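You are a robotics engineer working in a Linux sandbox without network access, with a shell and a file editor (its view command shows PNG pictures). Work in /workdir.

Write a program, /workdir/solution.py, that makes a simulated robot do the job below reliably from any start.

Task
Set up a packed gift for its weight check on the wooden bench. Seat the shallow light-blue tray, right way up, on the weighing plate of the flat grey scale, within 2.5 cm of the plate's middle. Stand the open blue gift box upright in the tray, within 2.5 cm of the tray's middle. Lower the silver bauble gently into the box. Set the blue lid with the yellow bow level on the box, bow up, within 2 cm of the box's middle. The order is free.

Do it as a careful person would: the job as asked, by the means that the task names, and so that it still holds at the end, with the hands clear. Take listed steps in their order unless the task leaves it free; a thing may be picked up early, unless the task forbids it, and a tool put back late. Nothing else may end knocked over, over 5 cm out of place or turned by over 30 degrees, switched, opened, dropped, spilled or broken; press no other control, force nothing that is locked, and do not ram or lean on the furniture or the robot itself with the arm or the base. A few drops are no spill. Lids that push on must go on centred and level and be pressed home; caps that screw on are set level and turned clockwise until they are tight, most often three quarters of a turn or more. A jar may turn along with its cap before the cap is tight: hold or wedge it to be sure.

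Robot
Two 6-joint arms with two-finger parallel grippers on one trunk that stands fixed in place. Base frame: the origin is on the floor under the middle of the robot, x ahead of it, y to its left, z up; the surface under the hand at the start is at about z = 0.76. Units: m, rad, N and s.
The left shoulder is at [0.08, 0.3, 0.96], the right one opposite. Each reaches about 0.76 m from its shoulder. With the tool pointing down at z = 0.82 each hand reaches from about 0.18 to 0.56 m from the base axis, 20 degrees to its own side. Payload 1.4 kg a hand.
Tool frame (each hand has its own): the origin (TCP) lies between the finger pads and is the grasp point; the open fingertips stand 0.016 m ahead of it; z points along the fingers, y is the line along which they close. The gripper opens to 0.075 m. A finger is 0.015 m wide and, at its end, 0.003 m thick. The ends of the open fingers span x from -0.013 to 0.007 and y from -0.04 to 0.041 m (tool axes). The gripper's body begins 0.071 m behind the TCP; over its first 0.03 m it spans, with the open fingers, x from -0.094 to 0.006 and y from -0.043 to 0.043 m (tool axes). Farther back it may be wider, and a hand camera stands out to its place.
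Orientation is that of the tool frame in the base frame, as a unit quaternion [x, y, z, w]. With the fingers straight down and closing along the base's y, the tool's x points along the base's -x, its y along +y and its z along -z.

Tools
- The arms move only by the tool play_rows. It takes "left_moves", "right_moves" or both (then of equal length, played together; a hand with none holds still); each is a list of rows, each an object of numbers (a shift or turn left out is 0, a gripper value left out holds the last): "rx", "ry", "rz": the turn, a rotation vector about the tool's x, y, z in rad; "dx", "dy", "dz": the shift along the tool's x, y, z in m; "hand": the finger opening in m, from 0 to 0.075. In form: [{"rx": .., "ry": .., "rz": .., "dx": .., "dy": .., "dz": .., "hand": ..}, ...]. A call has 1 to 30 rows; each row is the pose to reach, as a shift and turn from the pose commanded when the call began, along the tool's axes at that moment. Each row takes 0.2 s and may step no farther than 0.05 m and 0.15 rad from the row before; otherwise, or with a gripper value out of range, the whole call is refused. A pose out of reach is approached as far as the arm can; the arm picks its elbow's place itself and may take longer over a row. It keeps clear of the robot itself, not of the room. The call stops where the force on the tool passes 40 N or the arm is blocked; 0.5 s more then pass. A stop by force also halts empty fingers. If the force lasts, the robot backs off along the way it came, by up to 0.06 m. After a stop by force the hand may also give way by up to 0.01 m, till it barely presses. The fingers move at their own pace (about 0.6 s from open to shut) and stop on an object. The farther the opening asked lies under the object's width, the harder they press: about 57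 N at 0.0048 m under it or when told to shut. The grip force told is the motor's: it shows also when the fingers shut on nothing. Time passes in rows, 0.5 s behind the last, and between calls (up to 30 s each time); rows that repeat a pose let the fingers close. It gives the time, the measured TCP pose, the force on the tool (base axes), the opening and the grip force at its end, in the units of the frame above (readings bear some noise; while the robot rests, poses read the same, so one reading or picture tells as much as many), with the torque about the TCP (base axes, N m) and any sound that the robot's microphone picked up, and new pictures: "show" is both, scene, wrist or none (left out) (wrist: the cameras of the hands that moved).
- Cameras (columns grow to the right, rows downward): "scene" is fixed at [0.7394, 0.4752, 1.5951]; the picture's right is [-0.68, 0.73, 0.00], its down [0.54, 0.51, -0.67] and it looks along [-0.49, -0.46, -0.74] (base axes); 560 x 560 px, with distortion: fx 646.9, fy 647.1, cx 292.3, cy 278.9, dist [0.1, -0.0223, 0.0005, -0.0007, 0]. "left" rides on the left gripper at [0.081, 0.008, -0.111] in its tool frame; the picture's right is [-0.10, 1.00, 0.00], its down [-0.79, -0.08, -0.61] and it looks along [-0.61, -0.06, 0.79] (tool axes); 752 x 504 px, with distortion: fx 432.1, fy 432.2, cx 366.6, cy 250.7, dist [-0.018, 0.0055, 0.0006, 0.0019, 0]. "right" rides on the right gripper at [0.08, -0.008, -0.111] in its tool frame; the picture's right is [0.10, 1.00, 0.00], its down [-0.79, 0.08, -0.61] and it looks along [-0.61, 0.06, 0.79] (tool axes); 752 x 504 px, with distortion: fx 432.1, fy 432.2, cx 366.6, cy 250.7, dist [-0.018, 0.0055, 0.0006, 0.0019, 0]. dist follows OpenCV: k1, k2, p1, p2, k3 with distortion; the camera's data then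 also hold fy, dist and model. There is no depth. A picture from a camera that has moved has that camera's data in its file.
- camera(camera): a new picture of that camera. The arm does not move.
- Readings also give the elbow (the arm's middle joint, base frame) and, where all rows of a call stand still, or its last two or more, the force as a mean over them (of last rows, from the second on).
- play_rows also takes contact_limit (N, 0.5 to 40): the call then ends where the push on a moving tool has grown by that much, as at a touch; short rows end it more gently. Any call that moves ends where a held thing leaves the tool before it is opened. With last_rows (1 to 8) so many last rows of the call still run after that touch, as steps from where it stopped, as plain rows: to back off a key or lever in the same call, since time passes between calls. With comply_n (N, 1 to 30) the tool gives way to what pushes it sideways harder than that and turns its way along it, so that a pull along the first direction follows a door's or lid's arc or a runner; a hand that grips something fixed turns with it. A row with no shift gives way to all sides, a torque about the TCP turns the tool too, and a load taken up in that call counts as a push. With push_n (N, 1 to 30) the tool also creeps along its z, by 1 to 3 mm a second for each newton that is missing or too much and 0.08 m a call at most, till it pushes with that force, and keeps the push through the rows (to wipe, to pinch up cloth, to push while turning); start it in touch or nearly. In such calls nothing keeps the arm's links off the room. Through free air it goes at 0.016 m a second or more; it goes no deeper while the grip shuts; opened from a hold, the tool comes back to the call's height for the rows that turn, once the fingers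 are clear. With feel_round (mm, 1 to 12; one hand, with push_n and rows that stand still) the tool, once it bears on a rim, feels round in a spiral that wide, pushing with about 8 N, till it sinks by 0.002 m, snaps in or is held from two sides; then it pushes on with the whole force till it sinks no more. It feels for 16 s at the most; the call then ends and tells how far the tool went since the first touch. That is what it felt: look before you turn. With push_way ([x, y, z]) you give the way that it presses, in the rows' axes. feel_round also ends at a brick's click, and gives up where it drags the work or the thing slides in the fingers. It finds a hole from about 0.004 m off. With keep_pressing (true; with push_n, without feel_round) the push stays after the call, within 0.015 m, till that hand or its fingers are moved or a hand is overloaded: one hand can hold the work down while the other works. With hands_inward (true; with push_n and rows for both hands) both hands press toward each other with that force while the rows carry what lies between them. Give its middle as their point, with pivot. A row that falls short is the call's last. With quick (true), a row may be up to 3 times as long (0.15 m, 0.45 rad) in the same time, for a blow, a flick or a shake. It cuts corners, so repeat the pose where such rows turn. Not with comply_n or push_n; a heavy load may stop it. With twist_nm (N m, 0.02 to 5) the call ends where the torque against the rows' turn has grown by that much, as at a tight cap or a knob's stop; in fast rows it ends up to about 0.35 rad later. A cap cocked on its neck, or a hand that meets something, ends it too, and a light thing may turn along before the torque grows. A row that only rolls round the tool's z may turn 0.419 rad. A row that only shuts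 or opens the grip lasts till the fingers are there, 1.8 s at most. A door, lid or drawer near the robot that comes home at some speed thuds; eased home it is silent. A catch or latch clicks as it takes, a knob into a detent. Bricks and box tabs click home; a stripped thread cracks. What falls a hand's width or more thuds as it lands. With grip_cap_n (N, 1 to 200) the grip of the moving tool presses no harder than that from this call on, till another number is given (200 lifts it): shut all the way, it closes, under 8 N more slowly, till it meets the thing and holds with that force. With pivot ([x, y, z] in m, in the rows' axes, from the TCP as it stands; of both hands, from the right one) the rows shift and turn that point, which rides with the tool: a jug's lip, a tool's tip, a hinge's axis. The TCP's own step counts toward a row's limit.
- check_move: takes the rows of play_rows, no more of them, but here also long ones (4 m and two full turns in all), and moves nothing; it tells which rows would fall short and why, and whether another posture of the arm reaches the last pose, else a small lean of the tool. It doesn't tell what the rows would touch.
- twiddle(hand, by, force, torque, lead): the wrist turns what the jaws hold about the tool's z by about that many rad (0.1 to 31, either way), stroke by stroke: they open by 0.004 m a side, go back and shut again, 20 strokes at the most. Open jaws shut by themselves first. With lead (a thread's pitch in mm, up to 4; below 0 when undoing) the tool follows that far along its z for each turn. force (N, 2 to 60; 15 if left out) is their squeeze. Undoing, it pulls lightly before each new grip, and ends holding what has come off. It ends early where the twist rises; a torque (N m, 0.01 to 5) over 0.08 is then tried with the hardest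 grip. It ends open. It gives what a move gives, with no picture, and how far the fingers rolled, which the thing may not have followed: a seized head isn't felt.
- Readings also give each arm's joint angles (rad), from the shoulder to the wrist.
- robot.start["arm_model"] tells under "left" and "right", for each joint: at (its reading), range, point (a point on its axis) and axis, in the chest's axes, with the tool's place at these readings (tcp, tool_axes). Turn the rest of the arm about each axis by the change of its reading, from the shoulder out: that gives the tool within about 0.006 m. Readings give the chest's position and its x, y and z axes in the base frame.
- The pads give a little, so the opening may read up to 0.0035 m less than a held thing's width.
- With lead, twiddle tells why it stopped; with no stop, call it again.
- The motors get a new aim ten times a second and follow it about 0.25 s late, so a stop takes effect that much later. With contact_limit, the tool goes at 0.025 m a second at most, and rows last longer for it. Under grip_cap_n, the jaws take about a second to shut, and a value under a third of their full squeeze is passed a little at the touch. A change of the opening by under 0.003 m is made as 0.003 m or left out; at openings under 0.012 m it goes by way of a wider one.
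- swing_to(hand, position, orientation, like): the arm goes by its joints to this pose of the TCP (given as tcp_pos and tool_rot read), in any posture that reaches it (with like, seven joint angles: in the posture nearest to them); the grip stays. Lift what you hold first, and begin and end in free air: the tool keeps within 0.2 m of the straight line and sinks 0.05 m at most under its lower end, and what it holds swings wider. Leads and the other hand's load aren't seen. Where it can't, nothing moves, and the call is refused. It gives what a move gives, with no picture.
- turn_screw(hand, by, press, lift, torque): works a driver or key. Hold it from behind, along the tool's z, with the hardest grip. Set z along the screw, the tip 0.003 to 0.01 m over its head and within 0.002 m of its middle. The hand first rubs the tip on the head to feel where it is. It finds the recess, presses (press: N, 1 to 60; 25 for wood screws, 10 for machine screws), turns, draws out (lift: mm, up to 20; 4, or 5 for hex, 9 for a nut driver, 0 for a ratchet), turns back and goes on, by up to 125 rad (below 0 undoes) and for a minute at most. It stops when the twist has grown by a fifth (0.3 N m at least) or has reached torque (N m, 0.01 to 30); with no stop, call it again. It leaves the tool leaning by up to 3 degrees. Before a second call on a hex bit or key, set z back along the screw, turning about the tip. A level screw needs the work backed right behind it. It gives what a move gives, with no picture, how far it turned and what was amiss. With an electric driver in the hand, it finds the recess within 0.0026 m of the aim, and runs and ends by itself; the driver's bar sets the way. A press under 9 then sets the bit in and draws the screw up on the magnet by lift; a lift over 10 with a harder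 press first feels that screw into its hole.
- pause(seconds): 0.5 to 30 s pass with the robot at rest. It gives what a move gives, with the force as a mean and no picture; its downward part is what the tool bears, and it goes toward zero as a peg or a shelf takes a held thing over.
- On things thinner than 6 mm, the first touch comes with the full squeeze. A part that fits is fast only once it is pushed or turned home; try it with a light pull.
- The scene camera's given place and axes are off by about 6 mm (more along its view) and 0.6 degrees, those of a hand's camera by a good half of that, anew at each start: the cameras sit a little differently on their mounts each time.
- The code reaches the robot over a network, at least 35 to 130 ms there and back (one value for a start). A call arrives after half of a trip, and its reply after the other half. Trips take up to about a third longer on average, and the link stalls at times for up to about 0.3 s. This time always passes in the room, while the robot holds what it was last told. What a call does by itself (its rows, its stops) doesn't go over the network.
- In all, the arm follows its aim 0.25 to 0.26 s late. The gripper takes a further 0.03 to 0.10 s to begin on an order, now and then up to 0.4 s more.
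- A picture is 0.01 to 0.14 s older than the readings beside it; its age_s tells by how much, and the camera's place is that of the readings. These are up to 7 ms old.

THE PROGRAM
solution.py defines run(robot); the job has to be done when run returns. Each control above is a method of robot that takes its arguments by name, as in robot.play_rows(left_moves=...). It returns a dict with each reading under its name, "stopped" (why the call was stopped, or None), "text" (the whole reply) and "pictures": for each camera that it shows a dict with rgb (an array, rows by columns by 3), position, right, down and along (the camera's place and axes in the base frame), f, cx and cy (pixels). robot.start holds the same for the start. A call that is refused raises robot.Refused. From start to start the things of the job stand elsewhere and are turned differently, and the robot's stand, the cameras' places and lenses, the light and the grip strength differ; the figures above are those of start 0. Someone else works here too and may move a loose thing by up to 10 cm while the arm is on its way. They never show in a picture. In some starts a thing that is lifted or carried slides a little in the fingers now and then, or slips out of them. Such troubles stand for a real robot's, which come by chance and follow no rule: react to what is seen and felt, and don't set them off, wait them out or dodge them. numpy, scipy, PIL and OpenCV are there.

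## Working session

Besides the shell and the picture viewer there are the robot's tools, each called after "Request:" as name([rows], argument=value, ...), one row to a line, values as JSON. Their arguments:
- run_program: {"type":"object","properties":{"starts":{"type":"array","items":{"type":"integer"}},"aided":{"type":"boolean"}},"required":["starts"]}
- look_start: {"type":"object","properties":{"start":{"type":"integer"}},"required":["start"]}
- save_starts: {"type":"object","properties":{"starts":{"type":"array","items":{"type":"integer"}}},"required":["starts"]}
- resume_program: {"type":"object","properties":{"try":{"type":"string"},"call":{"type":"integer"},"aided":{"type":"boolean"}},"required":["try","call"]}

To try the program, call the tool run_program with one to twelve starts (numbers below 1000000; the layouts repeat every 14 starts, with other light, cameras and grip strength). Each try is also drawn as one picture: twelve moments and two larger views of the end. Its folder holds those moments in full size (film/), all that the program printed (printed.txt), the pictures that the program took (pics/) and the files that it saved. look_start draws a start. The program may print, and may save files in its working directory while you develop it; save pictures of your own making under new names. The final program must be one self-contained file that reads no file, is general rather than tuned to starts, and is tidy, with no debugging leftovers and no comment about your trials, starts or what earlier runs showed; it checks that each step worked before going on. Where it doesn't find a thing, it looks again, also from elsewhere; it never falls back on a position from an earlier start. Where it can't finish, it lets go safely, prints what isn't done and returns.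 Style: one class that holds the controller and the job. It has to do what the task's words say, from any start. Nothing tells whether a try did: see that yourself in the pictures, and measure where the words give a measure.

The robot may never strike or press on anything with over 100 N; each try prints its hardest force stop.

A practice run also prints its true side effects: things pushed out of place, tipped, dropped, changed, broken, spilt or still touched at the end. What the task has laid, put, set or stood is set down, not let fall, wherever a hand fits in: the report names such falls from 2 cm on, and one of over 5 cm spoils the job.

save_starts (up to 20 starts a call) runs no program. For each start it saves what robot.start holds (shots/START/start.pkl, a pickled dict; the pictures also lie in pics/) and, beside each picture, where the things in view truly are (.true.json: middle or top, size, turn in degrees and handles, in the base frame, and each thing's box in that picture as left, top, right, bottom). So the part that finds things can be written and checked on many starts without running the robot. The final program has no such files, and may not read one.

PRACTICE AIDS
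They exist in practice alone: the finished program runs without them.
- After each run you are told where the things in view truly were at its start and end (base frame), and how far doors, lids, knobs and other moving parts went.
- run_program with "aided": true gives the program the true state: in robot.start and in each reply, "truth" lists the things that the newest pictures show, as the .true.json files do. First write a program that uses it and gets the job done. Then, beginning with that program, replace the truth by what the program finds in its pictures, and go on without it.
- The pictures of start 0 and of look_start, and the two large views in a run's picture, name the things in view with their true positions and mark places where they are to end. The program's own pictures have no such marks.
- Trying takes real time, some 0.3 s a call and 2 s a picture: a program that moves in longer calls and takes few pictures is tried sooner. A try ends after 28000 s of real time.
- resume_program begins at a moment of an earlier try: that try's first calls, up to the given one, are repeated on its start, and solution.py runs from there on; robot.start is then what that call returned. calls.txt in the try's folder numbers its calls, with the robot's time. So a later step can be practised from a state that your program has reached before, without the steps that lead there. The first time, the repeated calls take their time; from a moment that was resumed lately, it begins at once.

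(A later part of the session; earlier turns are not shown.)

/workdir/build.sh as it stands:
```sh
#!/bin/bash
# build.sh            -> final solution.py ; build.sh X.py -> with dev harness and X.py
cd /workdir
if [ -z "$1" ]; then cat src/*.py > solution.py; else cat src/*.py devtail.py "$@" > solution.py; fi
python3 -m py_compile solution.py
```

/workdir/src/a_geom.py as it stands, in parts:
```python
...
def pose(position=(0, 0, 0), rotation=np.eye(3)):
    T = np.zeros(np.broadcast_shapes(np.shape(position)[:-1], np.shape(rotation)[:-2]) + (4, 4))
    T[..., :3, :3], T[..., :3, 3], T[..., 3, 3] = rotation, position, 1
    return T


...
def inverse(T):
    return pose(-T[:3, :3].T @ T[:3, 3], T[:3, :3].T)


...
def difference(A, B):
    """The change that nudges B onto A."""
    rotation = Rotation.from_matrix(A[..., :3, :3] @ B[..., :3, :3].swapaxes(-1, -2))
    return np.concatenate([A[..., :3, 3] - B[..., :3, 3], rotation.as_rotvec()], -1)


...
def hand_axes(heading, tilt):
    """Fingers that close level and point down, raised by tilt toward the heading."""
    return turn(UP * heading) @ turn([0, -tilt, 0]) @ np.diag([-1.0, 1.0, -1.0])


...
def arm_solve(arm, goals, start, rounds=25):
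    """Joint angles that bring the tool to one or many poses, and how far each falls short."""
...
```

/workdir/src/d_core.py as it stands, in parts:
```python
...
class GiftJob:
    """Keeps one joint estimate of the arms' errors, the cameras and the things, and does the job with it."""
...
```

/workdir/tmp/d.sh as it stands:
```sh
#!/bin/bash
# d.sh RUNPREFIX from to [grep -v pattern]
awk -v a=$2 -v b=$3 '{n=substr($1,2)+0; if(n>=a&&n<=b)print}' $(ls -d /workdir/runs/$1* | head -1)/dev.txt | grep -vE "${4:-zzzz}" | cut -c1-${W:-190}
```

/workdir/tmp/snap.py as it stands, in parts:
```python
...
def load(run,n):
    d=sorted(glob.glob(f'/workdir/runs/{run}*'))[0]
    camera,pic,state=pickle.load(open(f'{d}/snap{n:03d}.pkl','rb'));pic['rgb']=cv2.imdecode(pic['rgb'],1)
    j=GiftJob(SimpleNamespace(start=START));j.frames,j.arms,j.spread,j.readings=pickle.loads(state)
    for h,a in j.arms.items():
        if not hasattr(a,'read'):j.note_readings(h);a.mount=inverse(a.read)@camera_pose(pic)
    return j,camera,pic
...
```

Request:
run_program(starts=[14,34,22,25,26,16], aided=true)

```text
start 14: the program ran to its end; ended at 824 s after 345 calls; force stops 0; side effects: none; picture: runs/024_start14/film.png
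truly, at the start (base frame, m): weighing tray middle [0.324, 0.339, 0.766], turned -90.0 degrees; parcel scale pan top [0.558, 0.03, 0.778], turned -90.0 degrees; gift box middle [0.377, -0.181, 0.808], turned -80.0 degrees; weighing tray floor top [0.324, 0.339, 0.762], turned -90.0 degrees; round bauble middle [0.589, 0.16, 0.797], turned 177.0 degrees; gift box top [0.377, -0.181, 0.764], turned -80.0 degrees; box lid middle [0.291, 0.076, 0.786], turned -81.0 degrees; stock card middle [0.525, -0.4, 0.76], turned -87.0 degrees; tall glitter penguin middle [0.582, 0.401, 0.942], turned -98.0 degrees; ink pad middle [0.65, -0.33, 0.768], turned -90.0 degrees; parcel scale tare button middle [0.454, -0.025, 0.779], slid to -0.0 (shut 0.0, open 0.002); parcel scale middle [0.54, 0.03, 0.769], turned -90.0 degrees
truly, at the end (base frame, m): weighing tray middle [0.544, 0.036, 0.784], turned -91.0 degrees; gift box middle [0.544, 0.036, 0.828], turned -91.0 degrees; round bauble middle [0.554, 0.037, 0.821], turned -103.0 degrees; box lid middle [0.291, 0.076, 0.786], turned -81.0 degrees; stock card middle [0.525, -0.4, 0.76], turned -87.0 degrees; tall glitter penguin middle [0.598, 0.407, 0.942], turned -88.0 degrees; parcel scale tare button middle [0.454, -0.025, 0.779], slid to -0.0 (shut 0.0, open 0.002); top right bench drawer middle [0.47, 0.17, 0.629], slid to 0.0 (shut 0.0, open 0.42); parcel scale middle [0.54, 0.03, 0.769], turned -90.0 degrees; ink pad middle [0.65, -0.33, 0.768], turned -90.0 degrees
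truly, parts that move: parcel scale tare button slides from 0 (shut) to 2 (open) mm: -0 at the start, -0 to -0 on the way, -0 at the end; top right bench drawer slides from 0 (shut) to 420 (open) mm: 0 at the start, 0 to 0 on the way, 0 at the end; middle right bench drawer slides from 0 (shut) to 420 (open) mm: 0 at the start, 0 to 0 on the way, 0 at the end; printer switch turns from 9 (shut) to -9 (open) degrees: 9 at the start, 9 to 9 on the way, 9 at the end; left cupboard door turns from 0 (shut) to 100 (open) degrees: 0 at the start, 0 to 0 on the way, 0 at the end; print key slides from 0 (shut) to 2 (open) mm: -0 at the start, -0 to -0 on the way, -0 at the end; turntable switch turns from 9 (shut) to -9 (open) degrees: 9 at the start, 9 to 9 on the way, 9 at the end; printer lid turns from 0 (shut) to 100 (open) degrees: -0 at the start, -0 to -0 on the way, -0 at the end
Trouble: the left arm did not finish its move (stopped in row 14 (left hand): the held thing left the tool; the commanded pose is now the measured one).
Trouble: the box does not go in.
Trouble: the bauble is not where it was.
Trouble: the bauble is not where it was.
Not in place: lid.

start 34: the program ran to its end; ended at 492 s after 214 calls; force stops 0; side effects: none; picture: runs/024_start34/film.png
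truly, at the start (base frame, m): weighing tray middle [0.348, 0.265, 0.766], turned -90.0 degrees; parcel scale pan top [0.608, 0.03, 0.778], turned -90.0 degrees; gift box middle [0.443, -0.262, 0.808], turned -68.0 degrees; weighing tray floor top [0.348, 0.265, 0.762], turned -90.0 degrees; round bauble middle [0.527, 0.162, 0.797], turned -180.0 degrees; gift box top [0.443, -0.262, 0.764], turned -68.0 degrees; box lid middle [0.367, -0.065, 0.786], turned -168.0 degrees; stock card middle [0.575, -0.4, 0.76], turned -87.0 degrees; tall glitter penguin middle [0.632, 0.401, 0.942], turned -98.0 degrees; ink pad middle [0.7, -0.33, 0.768], turned -90.0 degrees; parcel scale tare button middle [0.504, -0.025, 0.779], slid to -0.0 (shut 0.0, open 0.002); parcel scale middle [0.59, 0.03, 0.769], turned -90.0 degrees; rubber stamp middle [0.72, -0.445, 0.799], turned 0.0 degrees
truly, at the end (base frame, m): weighing tray middle [0.615, 0.03, 0.784], turned -88.0 degrees; gift box middle [0.612, 0.037, 0.828], turned -88.0 degrees; box lid middle [0.612, 0.036, 0.877], turned -178.0 degrees; tall glitter penguin middle [0.632, 0.401, 0.942], turned -98.0 degrees; stock card middle [0.575, -0.4, 0.76], turned -87.0 degrees; top right bench drawer middle [0.52, 0.17, 0.629], slid to 0.0 (shut 0.0, open 0.42); parcel scale middle [0.59, 0.03, 0.769], turned -90.0 degrees
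truly, parts that move: parcel scale tare button slides from 0 (shut) to 2 (open) mm: -0 at the start, -0 to -0 on the way, -0 at the end; top right bench drawer slides from 0 (shut) to 420 (open) mm: 0 at the start, 0 to 0 on the way, 0 at the end; middle right bench drawer slides from 0 (shut) to 420 (open) mm: 0 at the start, 0 to 0 on the way, 0 at the end; printer switch turns from 9 (shut) to -9 (open) degrees: 9 at the start, 9 to 9 on the way, 9 at the end; print key slides from 0 (shut) to 2 (open) mm: -0 at the start, -0 to -0 on the way, -0 at the end; turntable switch turns from 9 (shut) to -9 (open) degrees: 9 at the start, 9 to 9 on the way, 9 at the end; printer lid turns from 0 (shut) to 100 (open) degrees: -0 at the start, -0 to -0 on the way, -0 at the end
Trouble: the right hand does not come to the box.
The gift is packed and stands on the scale.

start 22: the program ran to its end; ended at 437 s after 196 calls; force stops 0; side effects: none; picture: runs/024_start22/film.png
truly, at the start (base frame, m): weighing tray middle [0.32, 0.302, 0.766], turned -90.0 degrees; parcel scale pan top [0.558, 0.03, 0.778], turned -90.0 degrees; gift box middle [0.455, -0.18, 0.808], turned 168.0 degrees; weighing tray floor top [0.32, 0.302, 0.762], turned -90.0 degrees; round bauble middle [0.611, 0.193, 0.797], turned 55.0 degrees; gift box top [0.455, -0.18, 0.764], turned 168.0 degrees; box lid middle [0.279, 0.029, 0.786], turned -93.0 degrees; stock card middle [0.525, -0.4, 0.76], turned -87.0 degrees; tall glitter penguin middle [0.582, 0.401, 0.942], turned -98.0 degrees; ink pad middle [0.65, -0.33, 0.768], turned -90.0 degrees; parcel scale tare button middle [0.454, -0.025, 0.779], slid to -0.0 (shut 0.0, open 0.002); parcel scale middle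 [0.54, 0.03, 0.769], turned -90.0 degrees; small glitter penguin middle [0.341, 0.68, 0.886], turned -90.0 degrees
truly, at the end (base frame, m): weighing tray middle [0.558, 0.028, 0.784], turned -90.0 degrees; gift box middle [0.561, 0.025, 0.828], turned -180.0 degrees; box lid middle [0.561, 0.024, 0.877], turned 1.0 degrees; tall glitter penguin middle [0.582, 0.401, 0.942], turned -98.0 degrees; stock card middle [0.525, -0.4, 0.76], turned -87.0 degrees; parcel scale tare button middle [0.454, -0.025, 0.779], slid to -0.0 (shut 0.0, open 0.002); top right bench drawer middle [0.47, 0.17, 0.629], slid to 0.0 (shut 0.0, open 0.42); parcel scale middle [0.54, 0.03, 0.769], turned -90.0 degrees; ink pad middle [0.65, -0.33, 0.768], turned -90.0 degrees; small glitter penguin middle [0.341, 0.68, 0.886], turned -90.0 degrees
truly, parts that move: parcel scale tare button slides from 0 (shut) to 2 (open) mm: -0 at the start, -0 to -0 on the way, -0 at the end; middle right bench drawer slides from 0 (shut) to 420 (open) mm: 0 at the start, 0 to 0 on the way, 0 at the end; printer switch turns from 9 (shut) to -9 (open) degrees: 9 at the start, 9 to 9 on the way, 9 at the end; print key slides from 0 (shut) to 2 (open) mm: -0 at the start, -0 to -0 on the way, -0 at the end; turntable switch turns from 9 (shut) to -9 (open) degrees: 9 at the start, 9 to 9 on the way, 9 at the end; printer lid turns from 0 (shut) to 100 (open) degrees: -0 at the start, -0 to -0 on the way, -0 at the end; top right bench drawer slides from 0 (shut) to 420 (open) mm: 0 at the start, 0 to 0 on the way, 0 at the end
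The gift is packed and stands on the scale.

start 25: the program ran to its end; ended at 99 s after 45 calls; force stops 0; side effects: none; picture: runs/024_start25/film.png
truly, at the start (base frame, m): weighing tray middle [0.272, 0.182, 0.766], turned -90.0 degrees; parcel scale pan top [0.558, -0.02, 0.778], turned -90.0 degrees; gift box middle [0.612, -0.202, 0.808], turned -71.0 degrees; weighing tray floor top [0.272, 0.182, 0.762], turned -90.0 degrees; round bauble middle [0.598, 0.136, 0.797], turned -92.0 degrees; gift box top [0.612, -0.202, 0.764], turned -71.0 degrees; box lid middle [0.31, -0.051, 0.786], turned 146.0 degrees; stock card middle [0.525, -0.45, 0.76], turned -87.0 degrees; parcel scale tare button middle [0.454, -0.075, 0.779], slid to -0.0 (shut 0.0, open 0.002); ink pad middle [0.65, -0.38, 0.768], turned -90.0 degrees; tall glitter penguin middle [0.582, 0.351, 0.942], turned -98.0 degrees; small glitter penguin middle [0.341, 0.63, 0.886], turned -90.0 degrees; parcel scale middle [0.54, -0.02, 0.769], turned -90.0 degrees; rubber stamp middle [0.67, -0.495, 0.799], turned 0.0 degrees
truly, at the end (base frame, m): weighing tray middle [0.272, 0.182, 0.766], turned -90.0 degrees; parcel scale pan top [0.558, -0.02, 0.778], turned -90.0 degrees; gift box middle [0.612, -0.202, 0.808], turned -71.0 degrees; weighing tray floor top [0.272, 0.182, 0.762], turned -90.0 degrees; round bauble middle [0.598, 0.136, 0.797], turned -92.0 degrees; gift box top [0.612, -0.202, 0.764], turned -71.0 degrees; box lid middle [0.31, -0.051, 0.786], turned 146.0 degrees; tall glitter penguin middle [0.582, 0.351, 0.942], turned -98.0 degrees; parcel scale tare button middle [0.454, -0.075, 0.779], slid to -0.0 (shut 0.0, open 0.002);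 stock card middle [0.525, -0.45, 0.76], turned -87.0 degrees; small glitter penguin middle [0.341, 0.63, 0.886], turned -90.0 degrees; parcel scale middle [0.54, -0.02, 0.769], turned -90.0 degrees; top right bench drawer middle [0.47, 0.12, 0.629], slid to 0.0 (shut 0.0, open 0.42); ink pad middle [0.65, -0.38, 0.768], turned -90.0 degrees
truly, parts that move: parcel scale tare button slides from 0 (shut) to 2 (open) mm: -0 at the start, -0 to -0 on the way, -0 at the end; top right bench drawer slides from 0 (shut) to 420 (open) mm: 0 at the start, 0 to 0 on the way, 0 at the end
Trouble: the left arm did not finish its move (it fell short).
Trouble: the right arm did not finish its move (it fell short).
Trouble: the left arm did not finish its move (it fell short).
Trouble: the right arm did not finish its move (it fell short).
Trouble: the left arm did not finish its move (it fell short).
Trouble: the right arm did not finish its move (it fell short).
Trouble: the left arm did not finish its move (it fell short).
Not in place: tray, box, bauble, lid.

start 26: the program ran to its end; ended at 166 s after 89 calls; force stops 0; side effects: none; picture: runs/024_start26/film.png
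truly, at the start (base frame, m): weighing tray middle [0.308, 0.21, 0.766], turned -90.0 degrees; parcel scale pan top [0.558, -0.02, 0.778], turned -90.0 degrees; gift box middle [0.468, -0.207, 0.808], turned 95.0 degrees; weighing tray floor top [0.308, 0.21, 0.762], turned -90.0 degrees; round bauble middle [0.612, 0.155, 0.797], turned -23.0 degrees; gift box top [0.468, -0.207, 0.764], turned 95.0 degrees; box lid middle [0.293, -0.1, 0.786], turned -85.0 degrees; stock card middle [0.525, -0.45, 0.76], turned -87.0 degrees; parcel scale tare button middle [0.454, -0.075, 0.779], slid to -0.0 (shut 0.0, open 0.002); ink pad middle [0.65, -0.38, 0.768], turned -90.0 degrees; tall glitter penguin middle [0.582, 0.351, 0.942], turned -98.0 degrees; small glitter penguin middle [0.341, 0.63, 0.886], turned -90.0 degrees; parcel scale middle [0.54, -0.02, 0.769], turned -90.0 degrees
truly, at the end (base frame, m): weighing tray middle [0.308, 0.21, 0.766], turned -90.0 degrees; parcel scale pan top [0.558, -0.02, 0.778], turned -90.0 degrees; gift box middle [0.468, -0.207, 0.808], turned 95.0 degrees; weighing tray floor top [0.308, 0.21, 0.762], turned -90.0 degrees; round bauble middle [0.612, 0.155, 0.797], turned -23.0 degrees; gift box top [0.468, -0.207, 0.764], turned 95.0 degrees; box lid middle [0.293, -0.1, 0.786], turned -85.0 degrees; parcel scale tare button middle [0.454, -0.075, 0.779], slid to -0.0 (shut 0.0, open 0.002); tall glitter penguin middle [0.582, 0.351, 0.942], turned -98.0 degrees; stock card middle [0.525, -0.45, 0.76], turned -87.0 degrees; small glitter penguin middle [0.341, 0.63, 0.886], turned -90.0 degrees; parcel scale middle [0.54, -0.02, 0.769], turned -90.0 degrees; top right bench drawer middle [0.47, 0.12, 0.629], slid to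 0.0 (shut 0.0, open 0.42); ink pad middle [0.65, -0.38, 0.768], turned -90.0 degrees
truly, parts that move: parcel scale tare button slides from 0 (shut) to 2 (open) mm: -0 at the start, -0 to -0 on the way, -0 at the end; top right bench drawer slides from 0 (shut) to 420 (open) mm: 0 at the start, 0 to 0 on the way, 0 at the end; middle right bench drawer slides from 0 (shut) to 420 (open) mm: 0 at the start, 0 to 0 on the way, 0 at the end
Trouble: the left arm did not finish its move (it fell short).
Trouble: the left arm did not finish its move (it fell short).
Trouble: the left arm did not finish its move (it fell short).
Trouble: the left arm did not finish its move (it fell short).
Trouble: the left arm did not finish its move (it fell short).
Trouble: the left arm did not finish its move (it fell short).
Trouble: the left arm did not finish its move (it fell short).
Not in place: tray, box, bauble, lid.

start 16: the program ran to its end; ended at 410 s after 179 calls; force stops 0; side effects: none; picture: runs/024_start16/film.png
truly, at the start (base frame, m): weighing tray middle [0.391, 0.268, 0.766], turned -90.0 degrees; parcel scale pan top [0.558, -0.02, 0.778], turned -90.0 degrees; gift box middle [0.4, -0.258, 0.808], turned 16.0 degrees; weighing tray floor top [0.391, 0.268, 0.762], turned -90.0 degrees; round bauble middle [0.571, 0.139, 0.797], turned -27.0 degrees; gift box top [0.4, -0.258, 0.764], turned 16.0 degrees; box lid middle [0.282, -0.024, 0.786], turned 79.0 degrees; stock card middle [0.525, -0.45, 0.76], turned -87.0 degrees; parcel scale tare button middle [0.454, -0.075, 0.779], slid to -0.0 (shut 0.0, open 0.002); ink pad middle [0.65, -0.38, 0.768], turned -90.0 degrees; tall glitter penguin middle [0.582, 0.351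, 0.942], turned -98.0 degrees; parcel scale middle [0.54, -0.02, 0.769], turned -90.0 degrees
truly, at the end (base frame, m): weighing tray middle [0.552, -0.016, 0.784], turned -91.0 degrees; gift box middle [0.554, -0.013, 0.828], turned -1.0 degrees; box lid middle [0.555, -0.013, 0.877], turned -2.0 degrees; tall glitter penguin middle [0.582, 0.351, 0.942], turned -98.0 degrees; parcel scale tare button middle [0.454, -0.075, 0.779], slid to -0.0 (shut 0.0, open 0.002); stock card middle [0.525, -0.45, 0.76], turned -87.0 degrees; parcel scale middle [0.54, -0.02, 0.769], turned -90.0 degrees; top right bench drawer middle [0.47, 0.12, 0.629], slid to 0.0 (shut 0.0, open 0.42); ink pad middle [0.65, -0.38, 0.768], turned -90.0 degrees
truly, parts that move: parcel scale tare button slides from 0 (shut) to 2 (open) mm: -0 at the start, -0 to -0 on the way, -0 at the end; top right bench drawer slides from 0 (shut) to 420 (open) mm: 0 at the start, 0 to 0 on the way, 0 at the end; middle right bench drawer slides from 0 (shut) to 420 (open) mm: 0 at the start, 0 to 0 on the way, 0 at the end; printer switch turns from 9 (shut) to -9 (open) degrees: 9 at the start, 9 to 9 on the way, 9 at the end; print key slides from 0 (shut) to 2 (open) mm: -0 at the start, -0 to -0 on the way, -0 at the end; turntable switch turns from 9 (shut) to -9 (open) degrees: 9 at the start, 9 to 9 on the way, 9 at the end; printer lid turns from 0 (shut) to 100 (open) degrees: -0 at the start, -0 to -0 on the way, -0 at the end; price checker switch turns from 9 (shut) to -9 (open) degrees: 9 at the start, 9 to 9 on the way, 9 at the end
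The gift is packed and stands on the scale.
```

```bash
cd /workdir && W=170 tmp/d.sh 024_start25 0 22 'look'; echo; W=170 tmp/d.sh 024_start26 0 22 'look'; python3 - <<'EOF'
import pickle
for r in ('024_start25','024_start26'):
    L=pickle.load(open(f'/workdir/runs/{r}/log.pkl','rb'));c=0
    for i,(n,k,o) in enumerate(L,1):
        if n=='play_rows' and ('out of reach' in o['text'] or o['stopped'] or 'short' in o['text']):
            print(r,i,o['text'][:700]);c+=1
            if c>1:break
EOF
```

```text
#0 seek scale True [536.5 -12.4 760. ] ['scene', 'right', 'left']
#0 seek box True [ 611.  -195.8  760. ] ['scene', 'right']
#0 seek tray True [273.6 187.2 759.9] ['scene', 'left']
#0 seek lid True [311.1 -46.1 760. ] ['scene', 'right']
#0 seek bauble True [599.  140.4 790. ] ['scene']
#0 SURVEY
#1 glide left 111 to [270. 270. 980.] top 980 err [ 0.8 -0.7  1.5 -0.2 -0.3  0.4] F [0.2, 0.7, -2.0] gap 0.075
#2 glide right 169 to [ 270. -270.  980.] top 980 err [-0.5  0.1 -0.7 -0.1  0.2  0.3] F [0.3, -0.6, -1.1] gap 0.075
#5    truth tray [0.272, 0.182, 0.766] [0.76, 0.772] -90.0 0 est [265.5 186.4 759.9] yaw 90.0 lean 0.0
#5    truth box [0.612, -0.202, 0.808] [0.76, 0.857] -71.0 0 est [ 607.3 -196.7  760.2] yaw 108.9 lean 0.1
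#5    truth bauble [0.598, 0.136, 0.797] [0.76, 0.835] -92.0 0 est [591.8 141.6 790. ] yaw 0.1 lean 0.0
#5    truth lid [0.31, -0.051, 0.786] [0.76, 0.812] 146.0 0 est [304.3 -46.4 759.9] yaw 146.6 lean 0.1
#5    truth scale [0.54, -0.02, 0.769] [0.76, 0.778] -90.0 0 est [533.6 -14.3 760. ] yaw -89.6 lean 0.1
#5 placed set()
#5 PLAN tray left tilt 13>13 hd -90>-90 at [-69.   6.] seat [ 0. -6.  0.] c0.56
#7 glide left 205 to [197. 202. 847.] top 975 err [-1.5  1.  -1.   0.1 -0.1 -0.2] F [-0.3, 0.5, 1.8] gap 0.0244
#9    truth tray [0.272, 0.182, 0.766] [0.76, 0.772] -90.0 0 est [263.9 184.4 759.9] yaw 90.3 lean 0.0
#10 glide left 37 to [195. 191. 808.] top 842 err [-0.7  1.5  4.7 -0.4 -0.1 -0.3] F [1.0, 0.6, 2.4] gap 0.0244
#10 SAY Trouble: the left arm did not finish its move (it fell short).
#10 SURVEY
#12 glide left 236 to [270. 270. 980.] top 980 err [-0.7  0.6 -2.8  1.2  0.9 -0.1] F [-3.2, -0.9, -1.6] gap 0.0746
#15    truth tray [0.272, 0.182, 0.766] [0.76, 0.772] -90.0 0 est [264.  184.3 759.9] yaw 90.3 lean 0.0
#15    truth box [0.612, -0.202, 0.808] [0.76, 0.857] -71.0 0 est [ 606.4 -197.9  760.1] yaw 109.0 lean 0.1
#15    truth bauble [0.598, 0.136, 0.797] [0.76, 0.835] -92.0 0 est [590.2 140.2 789.9] yaw 0.1 lean 0.0
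#15    truth lid [0.31, -0.051, 0.786] [0.76, 0.812] 146.0 0 est [303.3 -48.4 760. ] yaw 146.8 lean 0.0
#15    truth scale [0.54, -0.02, 0.769] [0.76, 0.778] -90.0 0 est [532.6 -15.9 760.1] yaw -89.6 lean 0.1
#15 placed set()
#15 PLAN tray right tilt 33>33 hd 0>0 at [-10. -84.] seat [ 0. -6.  0.] c0.64
#16 glide right 402 to [232. 101. 840.] top 977 err [  11.2 -374.    93.1   -2.3   12.    11.6] F [2.7, -0.1, 0.3] gap 0.0244
#16 SAY Trouble: the right arm did not finish its move (it fell short).
#16 SURVEY
#17 glide right 56 to [ 270. -270.  980.] top 980 err [ 0.  -0.1 -1.2  0.1 -0.1 -0.6] F [-3.1, 1.1, -2.2] gap 0.075
#20    truth tray [0.272, 0.182, 0.766] [0.76, 0.772] -90.0 0 est [264.1 184.2 759.9] yaw 90.3 lean 0.0
#20    truth box [0.612, -0.202, 0.808] [0.76, 0.857] -71.0 0 est [ 606.6 -197.9  760.2] yaw 109.0 lean 0.1
#20    truth bauble [0.598, 0.136, 0.797] [0.76, 0.835] -92.0 0 est [590.3 140.2 789.9] yaw 0.1 lean 0.0
#20    truth lid [0.31, -0.051, 0.786] [0.76, 0.812] 146.0 0 est [303.5 -48.4 760. ] yaw 146.8 lean 0.0
#20    truth scale [0.54, -0.02, 0.769] [0.76, 0.778] -90.0 0 est [532.7 -16.  760.1] yaw -89.6 lean 0.0
#20 placed set()
#20 PLAN tray left tilt 17>17 hd 0>0 at [-8. 83.] seat [ 0. -6.  0.] c0.88
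#21 glide left 138 to [244. 268. 846.] top 978 err [ 7.3  0.6 33.   0.4  0.5 -4.6] F [-0.2, 0.4, 1.8] gap 0.024
#21 SAY Trouble: the left arm did not finish its move (it fell short).
#21 SURVEY
#22 glide left 105 to [270. 270. 980.] top 980 err [-0.8  1.5 -2.1 -0.3 -0.3  0.7] F [-2.1, -0.3, -2.3] gap 0.075

#0 seek scale True [541.8 -17.7 760. ] ['scene']
#0 seek box True [ 469.5 -204.9  760. ] ['scene', 'right']
#0 seek tray True [310.3 211.9 760. ] ['scene', 'left']
#0 seek lid True [294.8 -98.8 760. ] ['scene']
#0 seek bauble True [614.5 155.2 790. ] ['scene']
#0 SURVEY
#1 glide left 109 to [270. 270. 980.] top 980 err [-0.9  0.4 -0.2  0.1  0.1  0. ] F [-0.1, 0.6, -1.6] gap 0.075
#2 glide right 169 to [ 270. -270.  980.] top 980 err [-0.7  0.4 -0.3 -0.1  0.  -0.1] F [0.0, -1.2, -1.2] gap 0.075
#5    truth tray [0.308, 0.21, 0.766] [0.76, 0.772] -90.0 0 est [313.9 212.2 760. ] yaw 89.9 lean 0.1
#5    truth box [0.468, -0.207, 0.808] [0.76, 0.857] 95.0 0 est [ 470.4 -206.4  760. ] yaw 94.6 lean 0.0
#5    truth bauble [0.612, 0.155, 0.797] [0.76, 0.835] -23.0 0 est [617.3 155.2 790. ] yaw -0.1 lean 0.0
#5    truth lid [0.293, -0.1, 0.786] [0.76, 0.812] -85.0 0 est [296.3 -97.9 759.9] yaw 94.3 lean 0.1
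#5    truth scale [0.54, -0.02, 0.769] [0.76, 0.778] -90.0 0 est [543.4 -19.3 760.1] yaw -90.3 lean 0.0
#5 placed set()
#5 PLAN tray left tilt 25>25 hd -0>-0 at [-9. 84.] seat [ 0. -6.  0.] c0.57
#6 glide left 147 to [288. 296. 844.] top 983 err [-1.   0.4 -2.7 -0.3  0.6 -0. ] F [1.9, -1.1, 1.5] gap 0.0239
#8    truth tray [0.308, 0.21, 0.766] [0.76, 0.772] -90.0 0 est [315.  211.2 759.9] yaw 89.8 lean 0.1
#9 glide left 41 to [306. 295. 807.] top 843 err [ 0.1 -0.1  0.8 -0.1 -0.2 -0.1] F [-0.7, -0.8, 1.4] gap 0.0239
#9 settle 1 calls miss 0.3 [-0.1  0.1 -0.8  0.1  0.2  0.1]
#11    truth tray [0.308, 0.21, 0.766] [0.76, 0.772] -90.0 0 est [315.1 211.1 759.9] yaw 89.8 lean 0.1
#12 glide left 27 to [306. 295. 782.] top 809 err [ 1.2 -0.   8.8  0.4 -0.3 -0.2] F [-2.3, 0.1, 0.8] gap 0.0239
#12 SAY Trouble: the left arm did not finish its move (it fell short).
#12 SURVEY
#13 glide left 14 to [307. 295. 805.] top 805 err [-1.1  0.2 -2.9  0.3  0.5  0. ] F [0.6, 0.4, -2.2] gap 0.0239
#14 glide left 186 to [270. 270. 980.] top 980 err [-2.3 -1.3 -1.5  0.2  0.1  0. ] F [-1.7, 1.1, -2.0] gap 0.075
#17    truth tray [0.308, 0.21, 0.766] [0.76, 0.772] -90.0 0 est [315.4 210.8 759.9] yaw 89.9 lean 0.2
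#17    truth box [0.468, -0.207, 0.808] [0.76, 0.857] 95.0 0 est [ 471.7 -207.7  760. ] yaw 94.6 lean 0.0
#17    truth bauble [0.612, 0.155, 0.797] [0.76, 0.835] -23.0 0 est [618.8 153.9 790.1] yaw -0.1 lean 0.0
#17    truth lid [0.293, -0.1, 0.786] [0.76, 0.812] -85.0 0 est [297.8 -99.3 759.8] yaw 94.3 lean 0.1
#17    truth scale [0.54, -0.02, 0.769] [0.76, 0.778] -90.0 0 est [544.9 -20.6 760.2] yaw -90.3 lean 0.0
#17 placed set()
#17 PLAN tray left tilt 25>25 hd -0>-0 at [-9. 84.] seat [ 0. -6.  0.] c0.88
#18 glide left 144 to [290. 295. 843.] top 979 err [ 0.5  2.7 -0.8  0.5  0.2  0.6] F [0.5, -1.0, 2.0] gap 0.0241
#20    truth tray [0.308, 0.21, 0.766] [0.76, 0.772] -90.0 0 est [315.6 210.6 759.8] yaw 89.8 lean 0.2
#21 glide left 40 to [307. 294. 807.] top 843 err [ 0.7 -0.5  1.4 -0.1  0.1  0.1] F [0.6, 0.9, 2.2] gap 0.0241
#21 settle 1 calls miss 0.6 [-0.7  0.5 -1.4  0.1 -0.1 -0.1]
024_start25 10 time_s: 31.3
left_tcp_pos: [0.2012, 0.1791, 0.8165]
left_tool_rot: [0.71, 0.692, -0.074, 0.109]
left_force: [1.0, 0.6, 2.4]
left_wrist_torque: [-0.01, 0.01, -0.07]
left_finger_gap: 0.0244
left_grip_force: 0.1
left_joint angles: [0.738, -0.202, 0.0, 2.691, 0.443, 1.41, -0.841]
left_elbow: [0.035, 0.322, 1.219]
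left hand out of reach, approached as far as the arm can: row 10 (row 10: the arm would meet the robot's body; short by 0.003 m and 0.0 rad)
right_tcp_pos: [0.2683, -0.2741, 0.9788]
right_tool_rot: [-0.139, 0.977, 0.008, 0.16]
right_force: [1.2, 0.3, -2.2]
right_wrist_torque: [-0.02, -0.03, -0.06]
right_finger_gap: 0.075
right_grip_force: 0.1
right_joint angles: [0.141, -0.372, 0.0, 2.1
024_start25 16 time_s: 45.4
left_tcp_pos: [0.2808, 0.2665, 0.9813]
left_tool_rot: [0.161, 0.976, -0.003, 0.143]
left_force: [-2.7, -0.3, -2.2]
left_wrist_torque: [-0.03, -0.02, -0.06]
left_finger_gap: 0.0746
left_grip_force: 0.0
left_joint angles: [0.18, -0.288, 0.0, 2.056, 1.087, 1.569, -0.147]
left_elbow: [0.0061, 0.3101, 1.2131]
right_tcp_pos: [0.2494, -0.2738, 0.9369]
right_tool_rot: [-0.091, 0.973, 0.003, 0.213]
right_force: [2.7, -0.1, 0.3]
right_wrist_torque: [0.0, 0.01, 0.09]
right_finger_gap: 0.0244
right_grip_force: 0.0
right_joint angles: [0.164, -0.56, 0.0, 2.41, 0.864, 1.593, -0.028]
right_elbow: [-0.059, -0.32, 1.1841]
right hand out of reach, approached as far as the arm can: row 9 (row 9: t
024_start26 12 time_s: 29.7
left_tcp_pos: [0.2999, 0.2929, 0.7854]
left_tool_rot: [0.008, 0.983, -0.006, 0.183]
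left_force: [-2.3, 0.1, 0.8]
left_wrist_torque: [0.01, -0.03, -0.03]
left_finger_gap: 0.0239
left_grip_force: 0.1
left_joint angles: [0.024, 0.07, 0.0, 2.644, 0.059, 1.564, 0.01]
left_elbow: [0.0979, 0.299, 1.2229]
left hand out of reach, approached as far as the arm can: row 8 (row 8: the arm would meet the robot's body; short by 0.005 m and 0.0 rad)
right_tcp_pos: [0.2677, -0.2687, 0.9806]
right_tool_rot: [-0.126, 0.982, 0.006, 0.14]
right_force: [1.4, -1.2, -1.7]
right_wrist_torque: [0.02, 0.01, 0.04]
right_finger_gap: 0.075
right_grip_force: 0.0
right_joint angles: [0.168, -0.333, 0.0, 2.087,
024_start26 24 time_s: 51.3
left_tcp_pos: [0.2997, 0.2931, 0.7856]
left_tool_rot: [0.007, 0.983, -0.01, 0.181]
left_force: [0.0, 0.5, 1.6]
left_wrist_torque: [0.01, 0.08, 0.0]
left_finger_gap: 0.0241
left_grip_force: 0.0
left_joint angles: [0.016, 0.07, 0.0, 2.642, 0.065, 1.553, 0.005]
left_elbow: [0.099, 0.299, 1.223]
left hand out of reach, approached as far as the arm can: row 8 (row 8: the arm would meet the robot's body; short by 0.006 m and 0.0 rad)
right_tcp_pos: [0.268, -0.2685, 0.9813]
right_tool_rot: [-0.126, 0.982, 0.005, 0.141]
right_force: [0.3, -0.8, -1.0]
right_wrist_torque: [0.07, -0.01, 0.06]
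right_finger_gap: 0.075
right_grip_force: 0.0
right_joint angles: [0.169, -0.333, 0.0, 2.086, 1.10
```

```bash
cd /workdir; python3 - <<'EOF'
import pickle,glob,numpy as np
s=pickle.load(open('/workdir/shots/0/start.pkl','rb'));m=s['arm_model']['left']
for k in ('range','point','axis','at'):print(k,np.round(m[k],3).tolist())
for r in ('024_start25','024_start26'):
    L=pickle.load(open(f'/workdir/runs/{r}/log.pkl','rb'));c=0
    for i,(n,k,o) in enumerate(L,1):
        if n=='play_rows' and ('out of reach' in o['text']):
            h=list(k)[0][:-6]
            print(r,i,h,o[h+'_tcp_pos'],o[h+'_joint angles'],[l for l in o['text'].split('\n') if 'reach' in l])
EOF
grep -l check_move *.py tmp/*.py
```

```text
range [[-2.583, 3.019], [-1.536, 2.059], [0.0, 0.0], [0.035, 3.054], [-1.536, 1.536], [0.035, 3.107], [-2.059, 2.059]]
point [[0.06, 0.3, -0.041], [0.08, 0.3, 0.0], [0.08, 0.3, 0.0], [0.199, 0.299, 0.236], [0.441, 0.298, 0.166], [0.481, 0.298, 0.092], [0.441, 0.299, 0.056]]
axis [[0.0, 0.0, -1.0], [0.004, 1.0, 0.0], [0.0, 0.0, 0.0], [0.004, 1.0, 0.0], [0.004, 1.0, 0.0], [1.0, -0.004, 0.003], [-0.003, -0.008, 1.0]]
at [0.004, 0.466, 0.0, 1.627, 1.046, 1.578, -0.003]
024_start25 10 left [0.2012, 0.1791, 0.8165] [0.738, -0.202, 0.0, 2.691, 0.443, 1.41, -0.841] ["left hand out of reach, approached as far as the arm can: row 10 (row 10: the arm would meet the robot's body; short by 0.003 m and 0.0 rad)"]
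024_start25 16 right [0.2494, -0.2738, 0.9369] [0.164, -0.56, 0.0, 2.41, 0.864, 1.593, -0.028] ["right hand out of reach, approached as far as the arm can: row 9 (row 9: the arm would meet the robot's body; short by 0.005 m and 0.017 rad)"]
024_start25 21 left [0.2617, 0.2658, 0.8835] [0.195, -0.349, 0.0, 2.496, 0.663, 1.628, 0.093] ["left hand out of reach, approached as far as the arm can: row 10 (row 10: the arm would meet the robot's body; short by 0.006 m and 0.017 rad)"]
024_start25 26 right [0.2507, -0.2701, 0.9379] [0.182, -0.565, 0.0, 2.414, 0.853, 1.602, 0.007] ["right hand out of reach, approached as far as the arm can: row 10 (row 10: the arm would meet the robot's body; short by 0.015 m and 0.017 rad)"]
024_start25 31 left [0.2617, 0.2633, 0.8821] [0.199, -0.351, 0.0, 2.503, 0.653, 1.62, 0.098] ["left hand out of reach, approached as far as the arm can: row 10 (row 10: the arm would meet the robot's body; short by 0.011 m and 0.017 rad)"]
024_start25 36 right [0.2503, -0.271, 0.9374] [0.176, -0.562, 0.0, 2.41, 0.859, 1.6, 0.0] ["right hand out of reach, approached as far as the arm can: row 10 (row 10: the arm would meet the robot's body; short by 0.013 m and 0.017 rad)"]
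024_start25 41 left [0.2621, 0.2639, 0.8776] [0.194, -0.339, 0.0, 2.515, 0.632, 1.618, 0.103] ["left hand out of reach, approached as far as the arm can: row 11 (row 11: the arm would meet the robot's body; short by 0.01 m and 0.017 rad)"]
024_start26 12 left [0.2999, 0.2929, 0.7854] [0.024, 0.07, 0.0, 2.644, 0.059, 1.564, 0.01] ["left hand out of reach, approached as far as the arm can: row 8 (row 8: the arm would meet the robot's body; short by 0.005 m and 0.0 rad)"]
024_start26 24 left [0.2997, 0.2931, 0.7856] [0.016, 0.07, 0.0, 2.642, 0.065, 1.553, 0.005] ["left hand out of reach, approached as far as the arm can: row 8 (row 8: the arm would meet the robot's body; short by 0.006 m and 0.0 rad)"]
024_start26 36 left [0.2996, 0.2934, 0.7862] [0.016, 0.065, 0.0, 2.646, 0.061, 1.555, 0.007] ["left hand out of reach, approached as far as the arm can: row 7 (row 7: the arm would meet the robot's body; short by 0.006 m and 0.0 rad)"]
024_start26 48 left [0.2992, 0.2929, 0.7852] [0.016, 0.072, 0.0, 2.642, 0.065, 1.555, 0.01] ["left hand out of reach, approached as far as the arm can: row 7 (row 7: the arm would meet the robot's body; short by 0.004 m and 0.0 rad)"]
024_start26 60 left [0.2991, 0.2929, 0.7849] [0.019, 0.073, 0.0, 2.641, 0.066, 1.557, 0.007] ["left hand out of reach, approached as far as the arm can: row 7 (row 7: the arm would meet the robot's body; short by 0.003 m and 0.0 rad)"]
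024_start26 72 left [0.2996, 0.2927, 0.7856] [0.017, 0.07, 0.0, 2.641, 0.066, 1.555, 0.01] ["left hand out of reach, approached as far as the arm can: row 7 (row 7: the arm would meet the robot's body; short by 0.005 m and 0.0 rad)"]
024_start26 84 left [0.2998, 0.292, 0.7842] [0.021, 0.079, 0.0, 2.641, 0.061, 1.557, 0.01] ["left hand out of reach, approached as far as the arm can: row 7 (row 7: the arm would meet the robot's body; short by 0.004 m and 0.0 rad)"]
```

View /workdir/runs/024_start26/film.png

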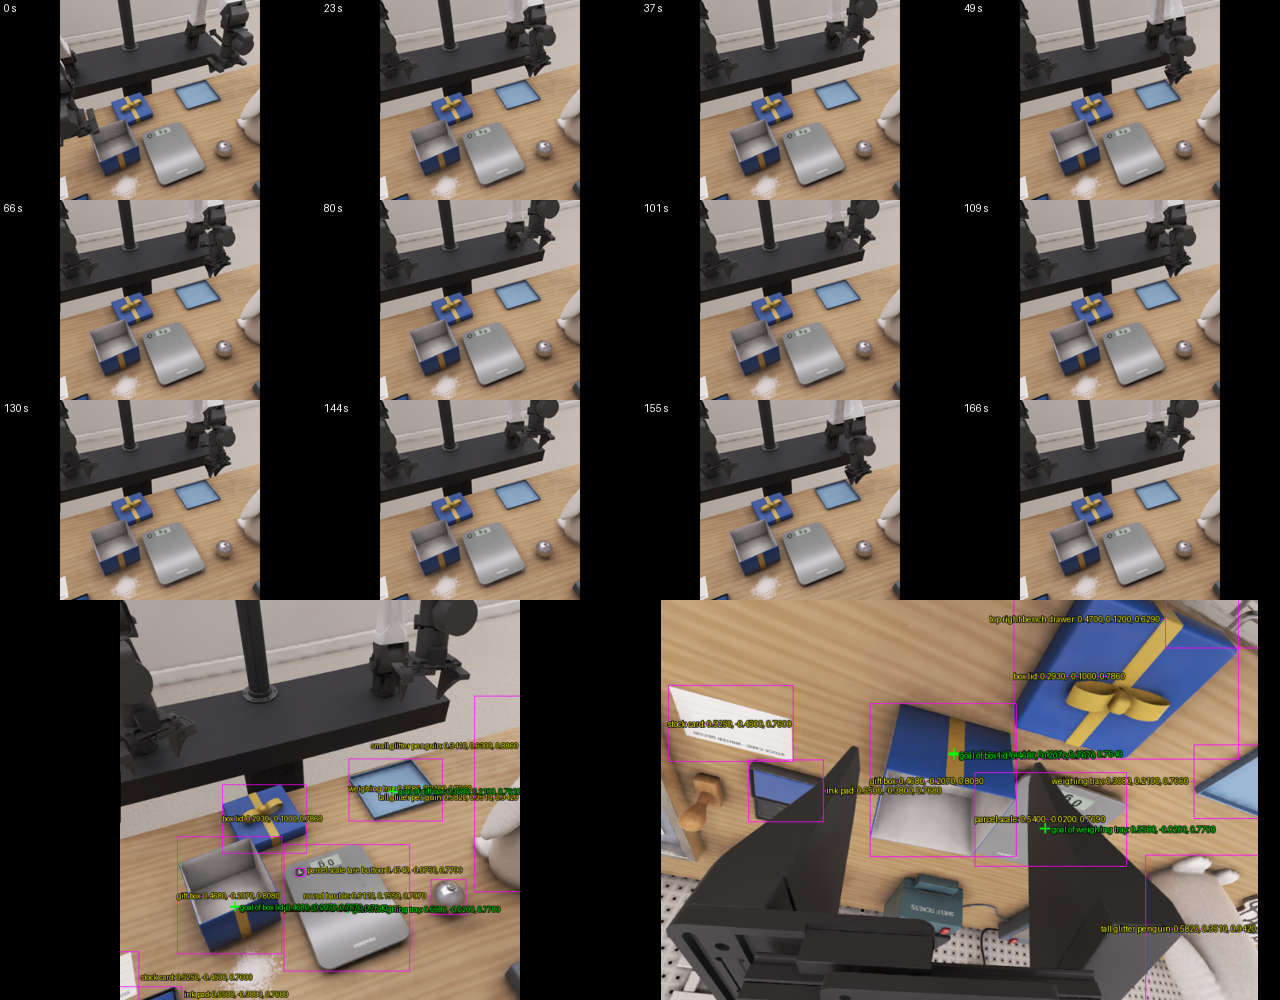

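```bash
cd /workdir && cat > exp4.py <<'EOF'
def run(robot):
    import re
    j=GiftJob(robot);rng=np.random.default_rng(1);out=[]
    for hand in ('left',):
        arm=j.arms[hand];n=0
        while n<130:
            goals=[]
            for _ in range(1):
                hd,tl=np.radians(rng.uniform(-110,110)),np.radians(rng.uniform(0,55))
                R=hand_axes(hd,tl)
                while len(goals)<8:
                    y,z=rng.uniform(-0.15,0.45),rng.uniform(0.765,1.08)
                    far,near=pose((0.42,y,z),R),pose((0.1,y,z),R)
                    if arm_solve(arm,far,arm.at)[1]<1e-3:goals+=[far,near]
                    elif rng.random()<0.1:break
            if not goals:continue
            goals=np.array(goals);steps=difference(inverse(arm.aim)@goals,np.eye(4))
            rows=[dict(zip(("dx","dy","dz","rx","ry","rz"),s.tolist())) for s in steps]
            try:r=robot.check_move(**{hand+'_moves':rows})
            except robot.Refused as e:print('refused',e);n+=1;continue
            out.append((hand,goals,r['text']));n+=1
            if n<3:print(r.keys(),r['text'])
    pickle.dump(out,open('map.pkl','wb'))
EOF
./build.sh exp4.py
```

```text
(no output)
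```

Request:
run_program(starts=[0], aided=true)

```text
start 0: the program ran to its end; ended at 9 s after 130 calls; force stops 0; side effects: none; picture: runs/025_start0/film.png
truly, at the start (base frame, m): weighing tray middle [0.324, 0.339, 0.766], turned -90.0 degrees; parcel scale pan top [0.558, 0.03, 0.778], turned -90.0 degrees; gift box middle [0.377, -0.181, 0.808], turned -80.0 degrees; weighing tray floor top [0.324, 0.339, 0.762], turned -90.0 degrees; round bauble middle [0.589, 0.16, 0.797], turned 177.0 degrees; gift box top [0.377, -0.181, 0.764], turned -80.0 degrees; box lid middle [0.291, 0.076, 0.786], turned -81.0 degrees; stock card middle [0.525, -0.4, 0.76], turned -87.0 degrees; tall glitter penguin middle [0.582, 0.401, 0.942], turned -98.0 degrees; ink pad middle [0.65, -0.33, 0.768], turned -90.0 degrees; parcel scale tare button middle [0.454, -0.025, 0.779], slid to -0.0 (shut 0.0, open 0.002); parcel scale middle [0.54, 0.03, 0.769], turned -90.0 degrees
truly, at the end (base frame, m): weighing tray middle [0.324, 0.339, 0.766], turned -90.0 degrees; parcel scale pan top [0.558, 0.03, 0.778], turned -90.0 degrees; gift box middle [0.377, -0.181, 0.808], turned -80.0 degrees; weighing tray floor top [0.324, 0.339, 0.762], turned -90.0 degrees; round bauble middle [0.589, 0.16, 0.797], turned 177.0 degrees; gift box top [0.377, -0.181, 0.764], turned -80.0 degrees; box lid middle [0.291, 0.076, 0.786], turned -81.0 degrees; stock card middle [0.525, -0.4, 0.76], turned -87.0 degrees; tall glitter penguin middle [0.582, 0.401, 0.942], turned -98.0 degrees; ink pad middle [0.65, -0.33, 0.768], turned -90.0 degrees; parcel scale tare button middle [0.454, -0.025, 0.779], slid to -0.0 (shut 0.0, open 0.002); parcel scale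 middle [0.54, 0.03, 0.769], turned -90.0 degrees
truly, parts that move: parcel scale tare button slides from 0 (shut) to 2 (open) mm: -0 at the start, -0 to -0 on the way, -0 at the end
dict_keys(['stopped', 'text', 'left hand would fall short', 'truth', 'pictures']) left hand would fall short: row 2, 3, 4, 6, 7, 8 (row 2: joint 4 at its end (1 is at the shoulder); short by 0.104 m and 0.0 rad; no clear posture reaches the last pose from here)
dict_keys(['stopped', 'text', 'left hand would fall short', 'truth', 'pictures']) left hand would fall short: row 2, 3, 4, 5, 6, 7, 8 (row 2: the arm would meet the robot's body; short by 0.154 m and 0.0 rad; no clear posture reaches the last pose from here)
```

```bash
cd /workdir && cat > exp4.py <<'EOF'
def run(robot):
    j=GiftJob(robot);rng=np.random.default_rng(2);out=[]
    for hand,sg,N in (('left',1,500),('right',-1,200)):
        arm=j.arms[hand];n=0
        while n<N:
            hd,tl=np.radians(rng.uniform(-100,100)),np.radians(rng.uniform(0,55))
            R=hand_axes(hd,tl)
            y,z=sg*rng.uniform(-0.15,0.45),0.765+0.3*rng.random()**1.5
            far,near=pose((0.42,y,z),R),pose((0.1,y,z),R)
            if arm_solve(arm,far,arm.at)[1]>1e-3:continue
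            goals=np.array([far,near]);steps=difference(inverse(arm.aim)@goals,np.eye(4))
            rows=[dict(zip(("dx","dy","dz","rx","ry","rz"),s.tolist())) for s in steps]
            try:r=robot.check_move(**{hand+'_moves':rows})
            except robot.Refused as e:n+=1;continue
            out.append((hand,goals,r['text']));n+=1
    pickle.dump(out,open('map.pkl','wb'))
EOF
./build.sh exp4.py
```

```text
(no output)
```

Request:
run_program(starts=[0], aided=true)

```text
start 0: the program ran to its end; ended at 38 s after 700 calls; force stops 0; side effects: none; picture: runs/026_start0/film.png
truly, at the start (base frame, m): weighing tray middle [0.324, 0.339, 0.766], turned -90.0 degrees; parcel scale pan top [0.558, 0.03, 0.778], turned -90.0 degrees; gift box middle [0.377, -0.181, 0.808], turned -80.0 degrees; weighing tray floor top [0.324, 0.339, 0.762], turned -90.0 degrees; round bauble middle [0.589, 0.16, 0.797], turned 177.0 degrees; gift box top [0.377, -0.181, 0.764], turned -80.0 degrees; box lid middle [0.291, 0.076, 0.786], turned -81.0 degrees; stock card middle [0.525, -0.4, 0.76], turned -87.0 degrees; tall glitter penguin middle [0.582, 0.401, 0.942], turned -98.0 degrees; ink pad middle [0.65, -0.33, 0.768], turned -90.0 degrees; parcel scale tare button middle [0.454, -0.025, 0.779], slid to -0.0 (shut 0.0, open 0.002); parcel scale middle [0.54, 0.03, 0.769], turned -90.0 degrees
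truly, at the end (base frame, m): weighing tray middle [0.324, 0.339, 0.766], turned -90.0 degrees; parcel scale pan top [0.558, 0.03, 0.778], turned -90.0 degrees; gift box middle [0.377, -0.181, 0.808], turned -80.0 degrees; weighing tray floor top [0.324, 0.339, 0.762], turned -90.0 degrees; round bauble middle [0.589, 0.16, 0.797], turned 177.0 degrees; gift box top [0.377, -0.181, 0.764], turned -80.0 degrees; box lid middle [0.291, 0.076, 0.786], turned -81.0 degrees; stock card middle [0.525, -0.4, 0.76], turned -87.0 degrees; tall glitter penguin middle [0.582, 0.401, 0.942], turned -98.0 degrees; ink pad middle [0.65, -0.33, 0.768], turned -90.0 degrees; parcel scale tare button middle [0.454, -0.025, 0.779], slid to -0.0 (shut 0.0, open 0.002); parcel scale middle [0.54, 0.03, 0.769], turned -90.0 degrees
truly, parts that move: parcel scale tare button slides from 0 (shut) to 2 (open) mm: -0 at the start, -0 to -0 on the way, -0 at the end
```

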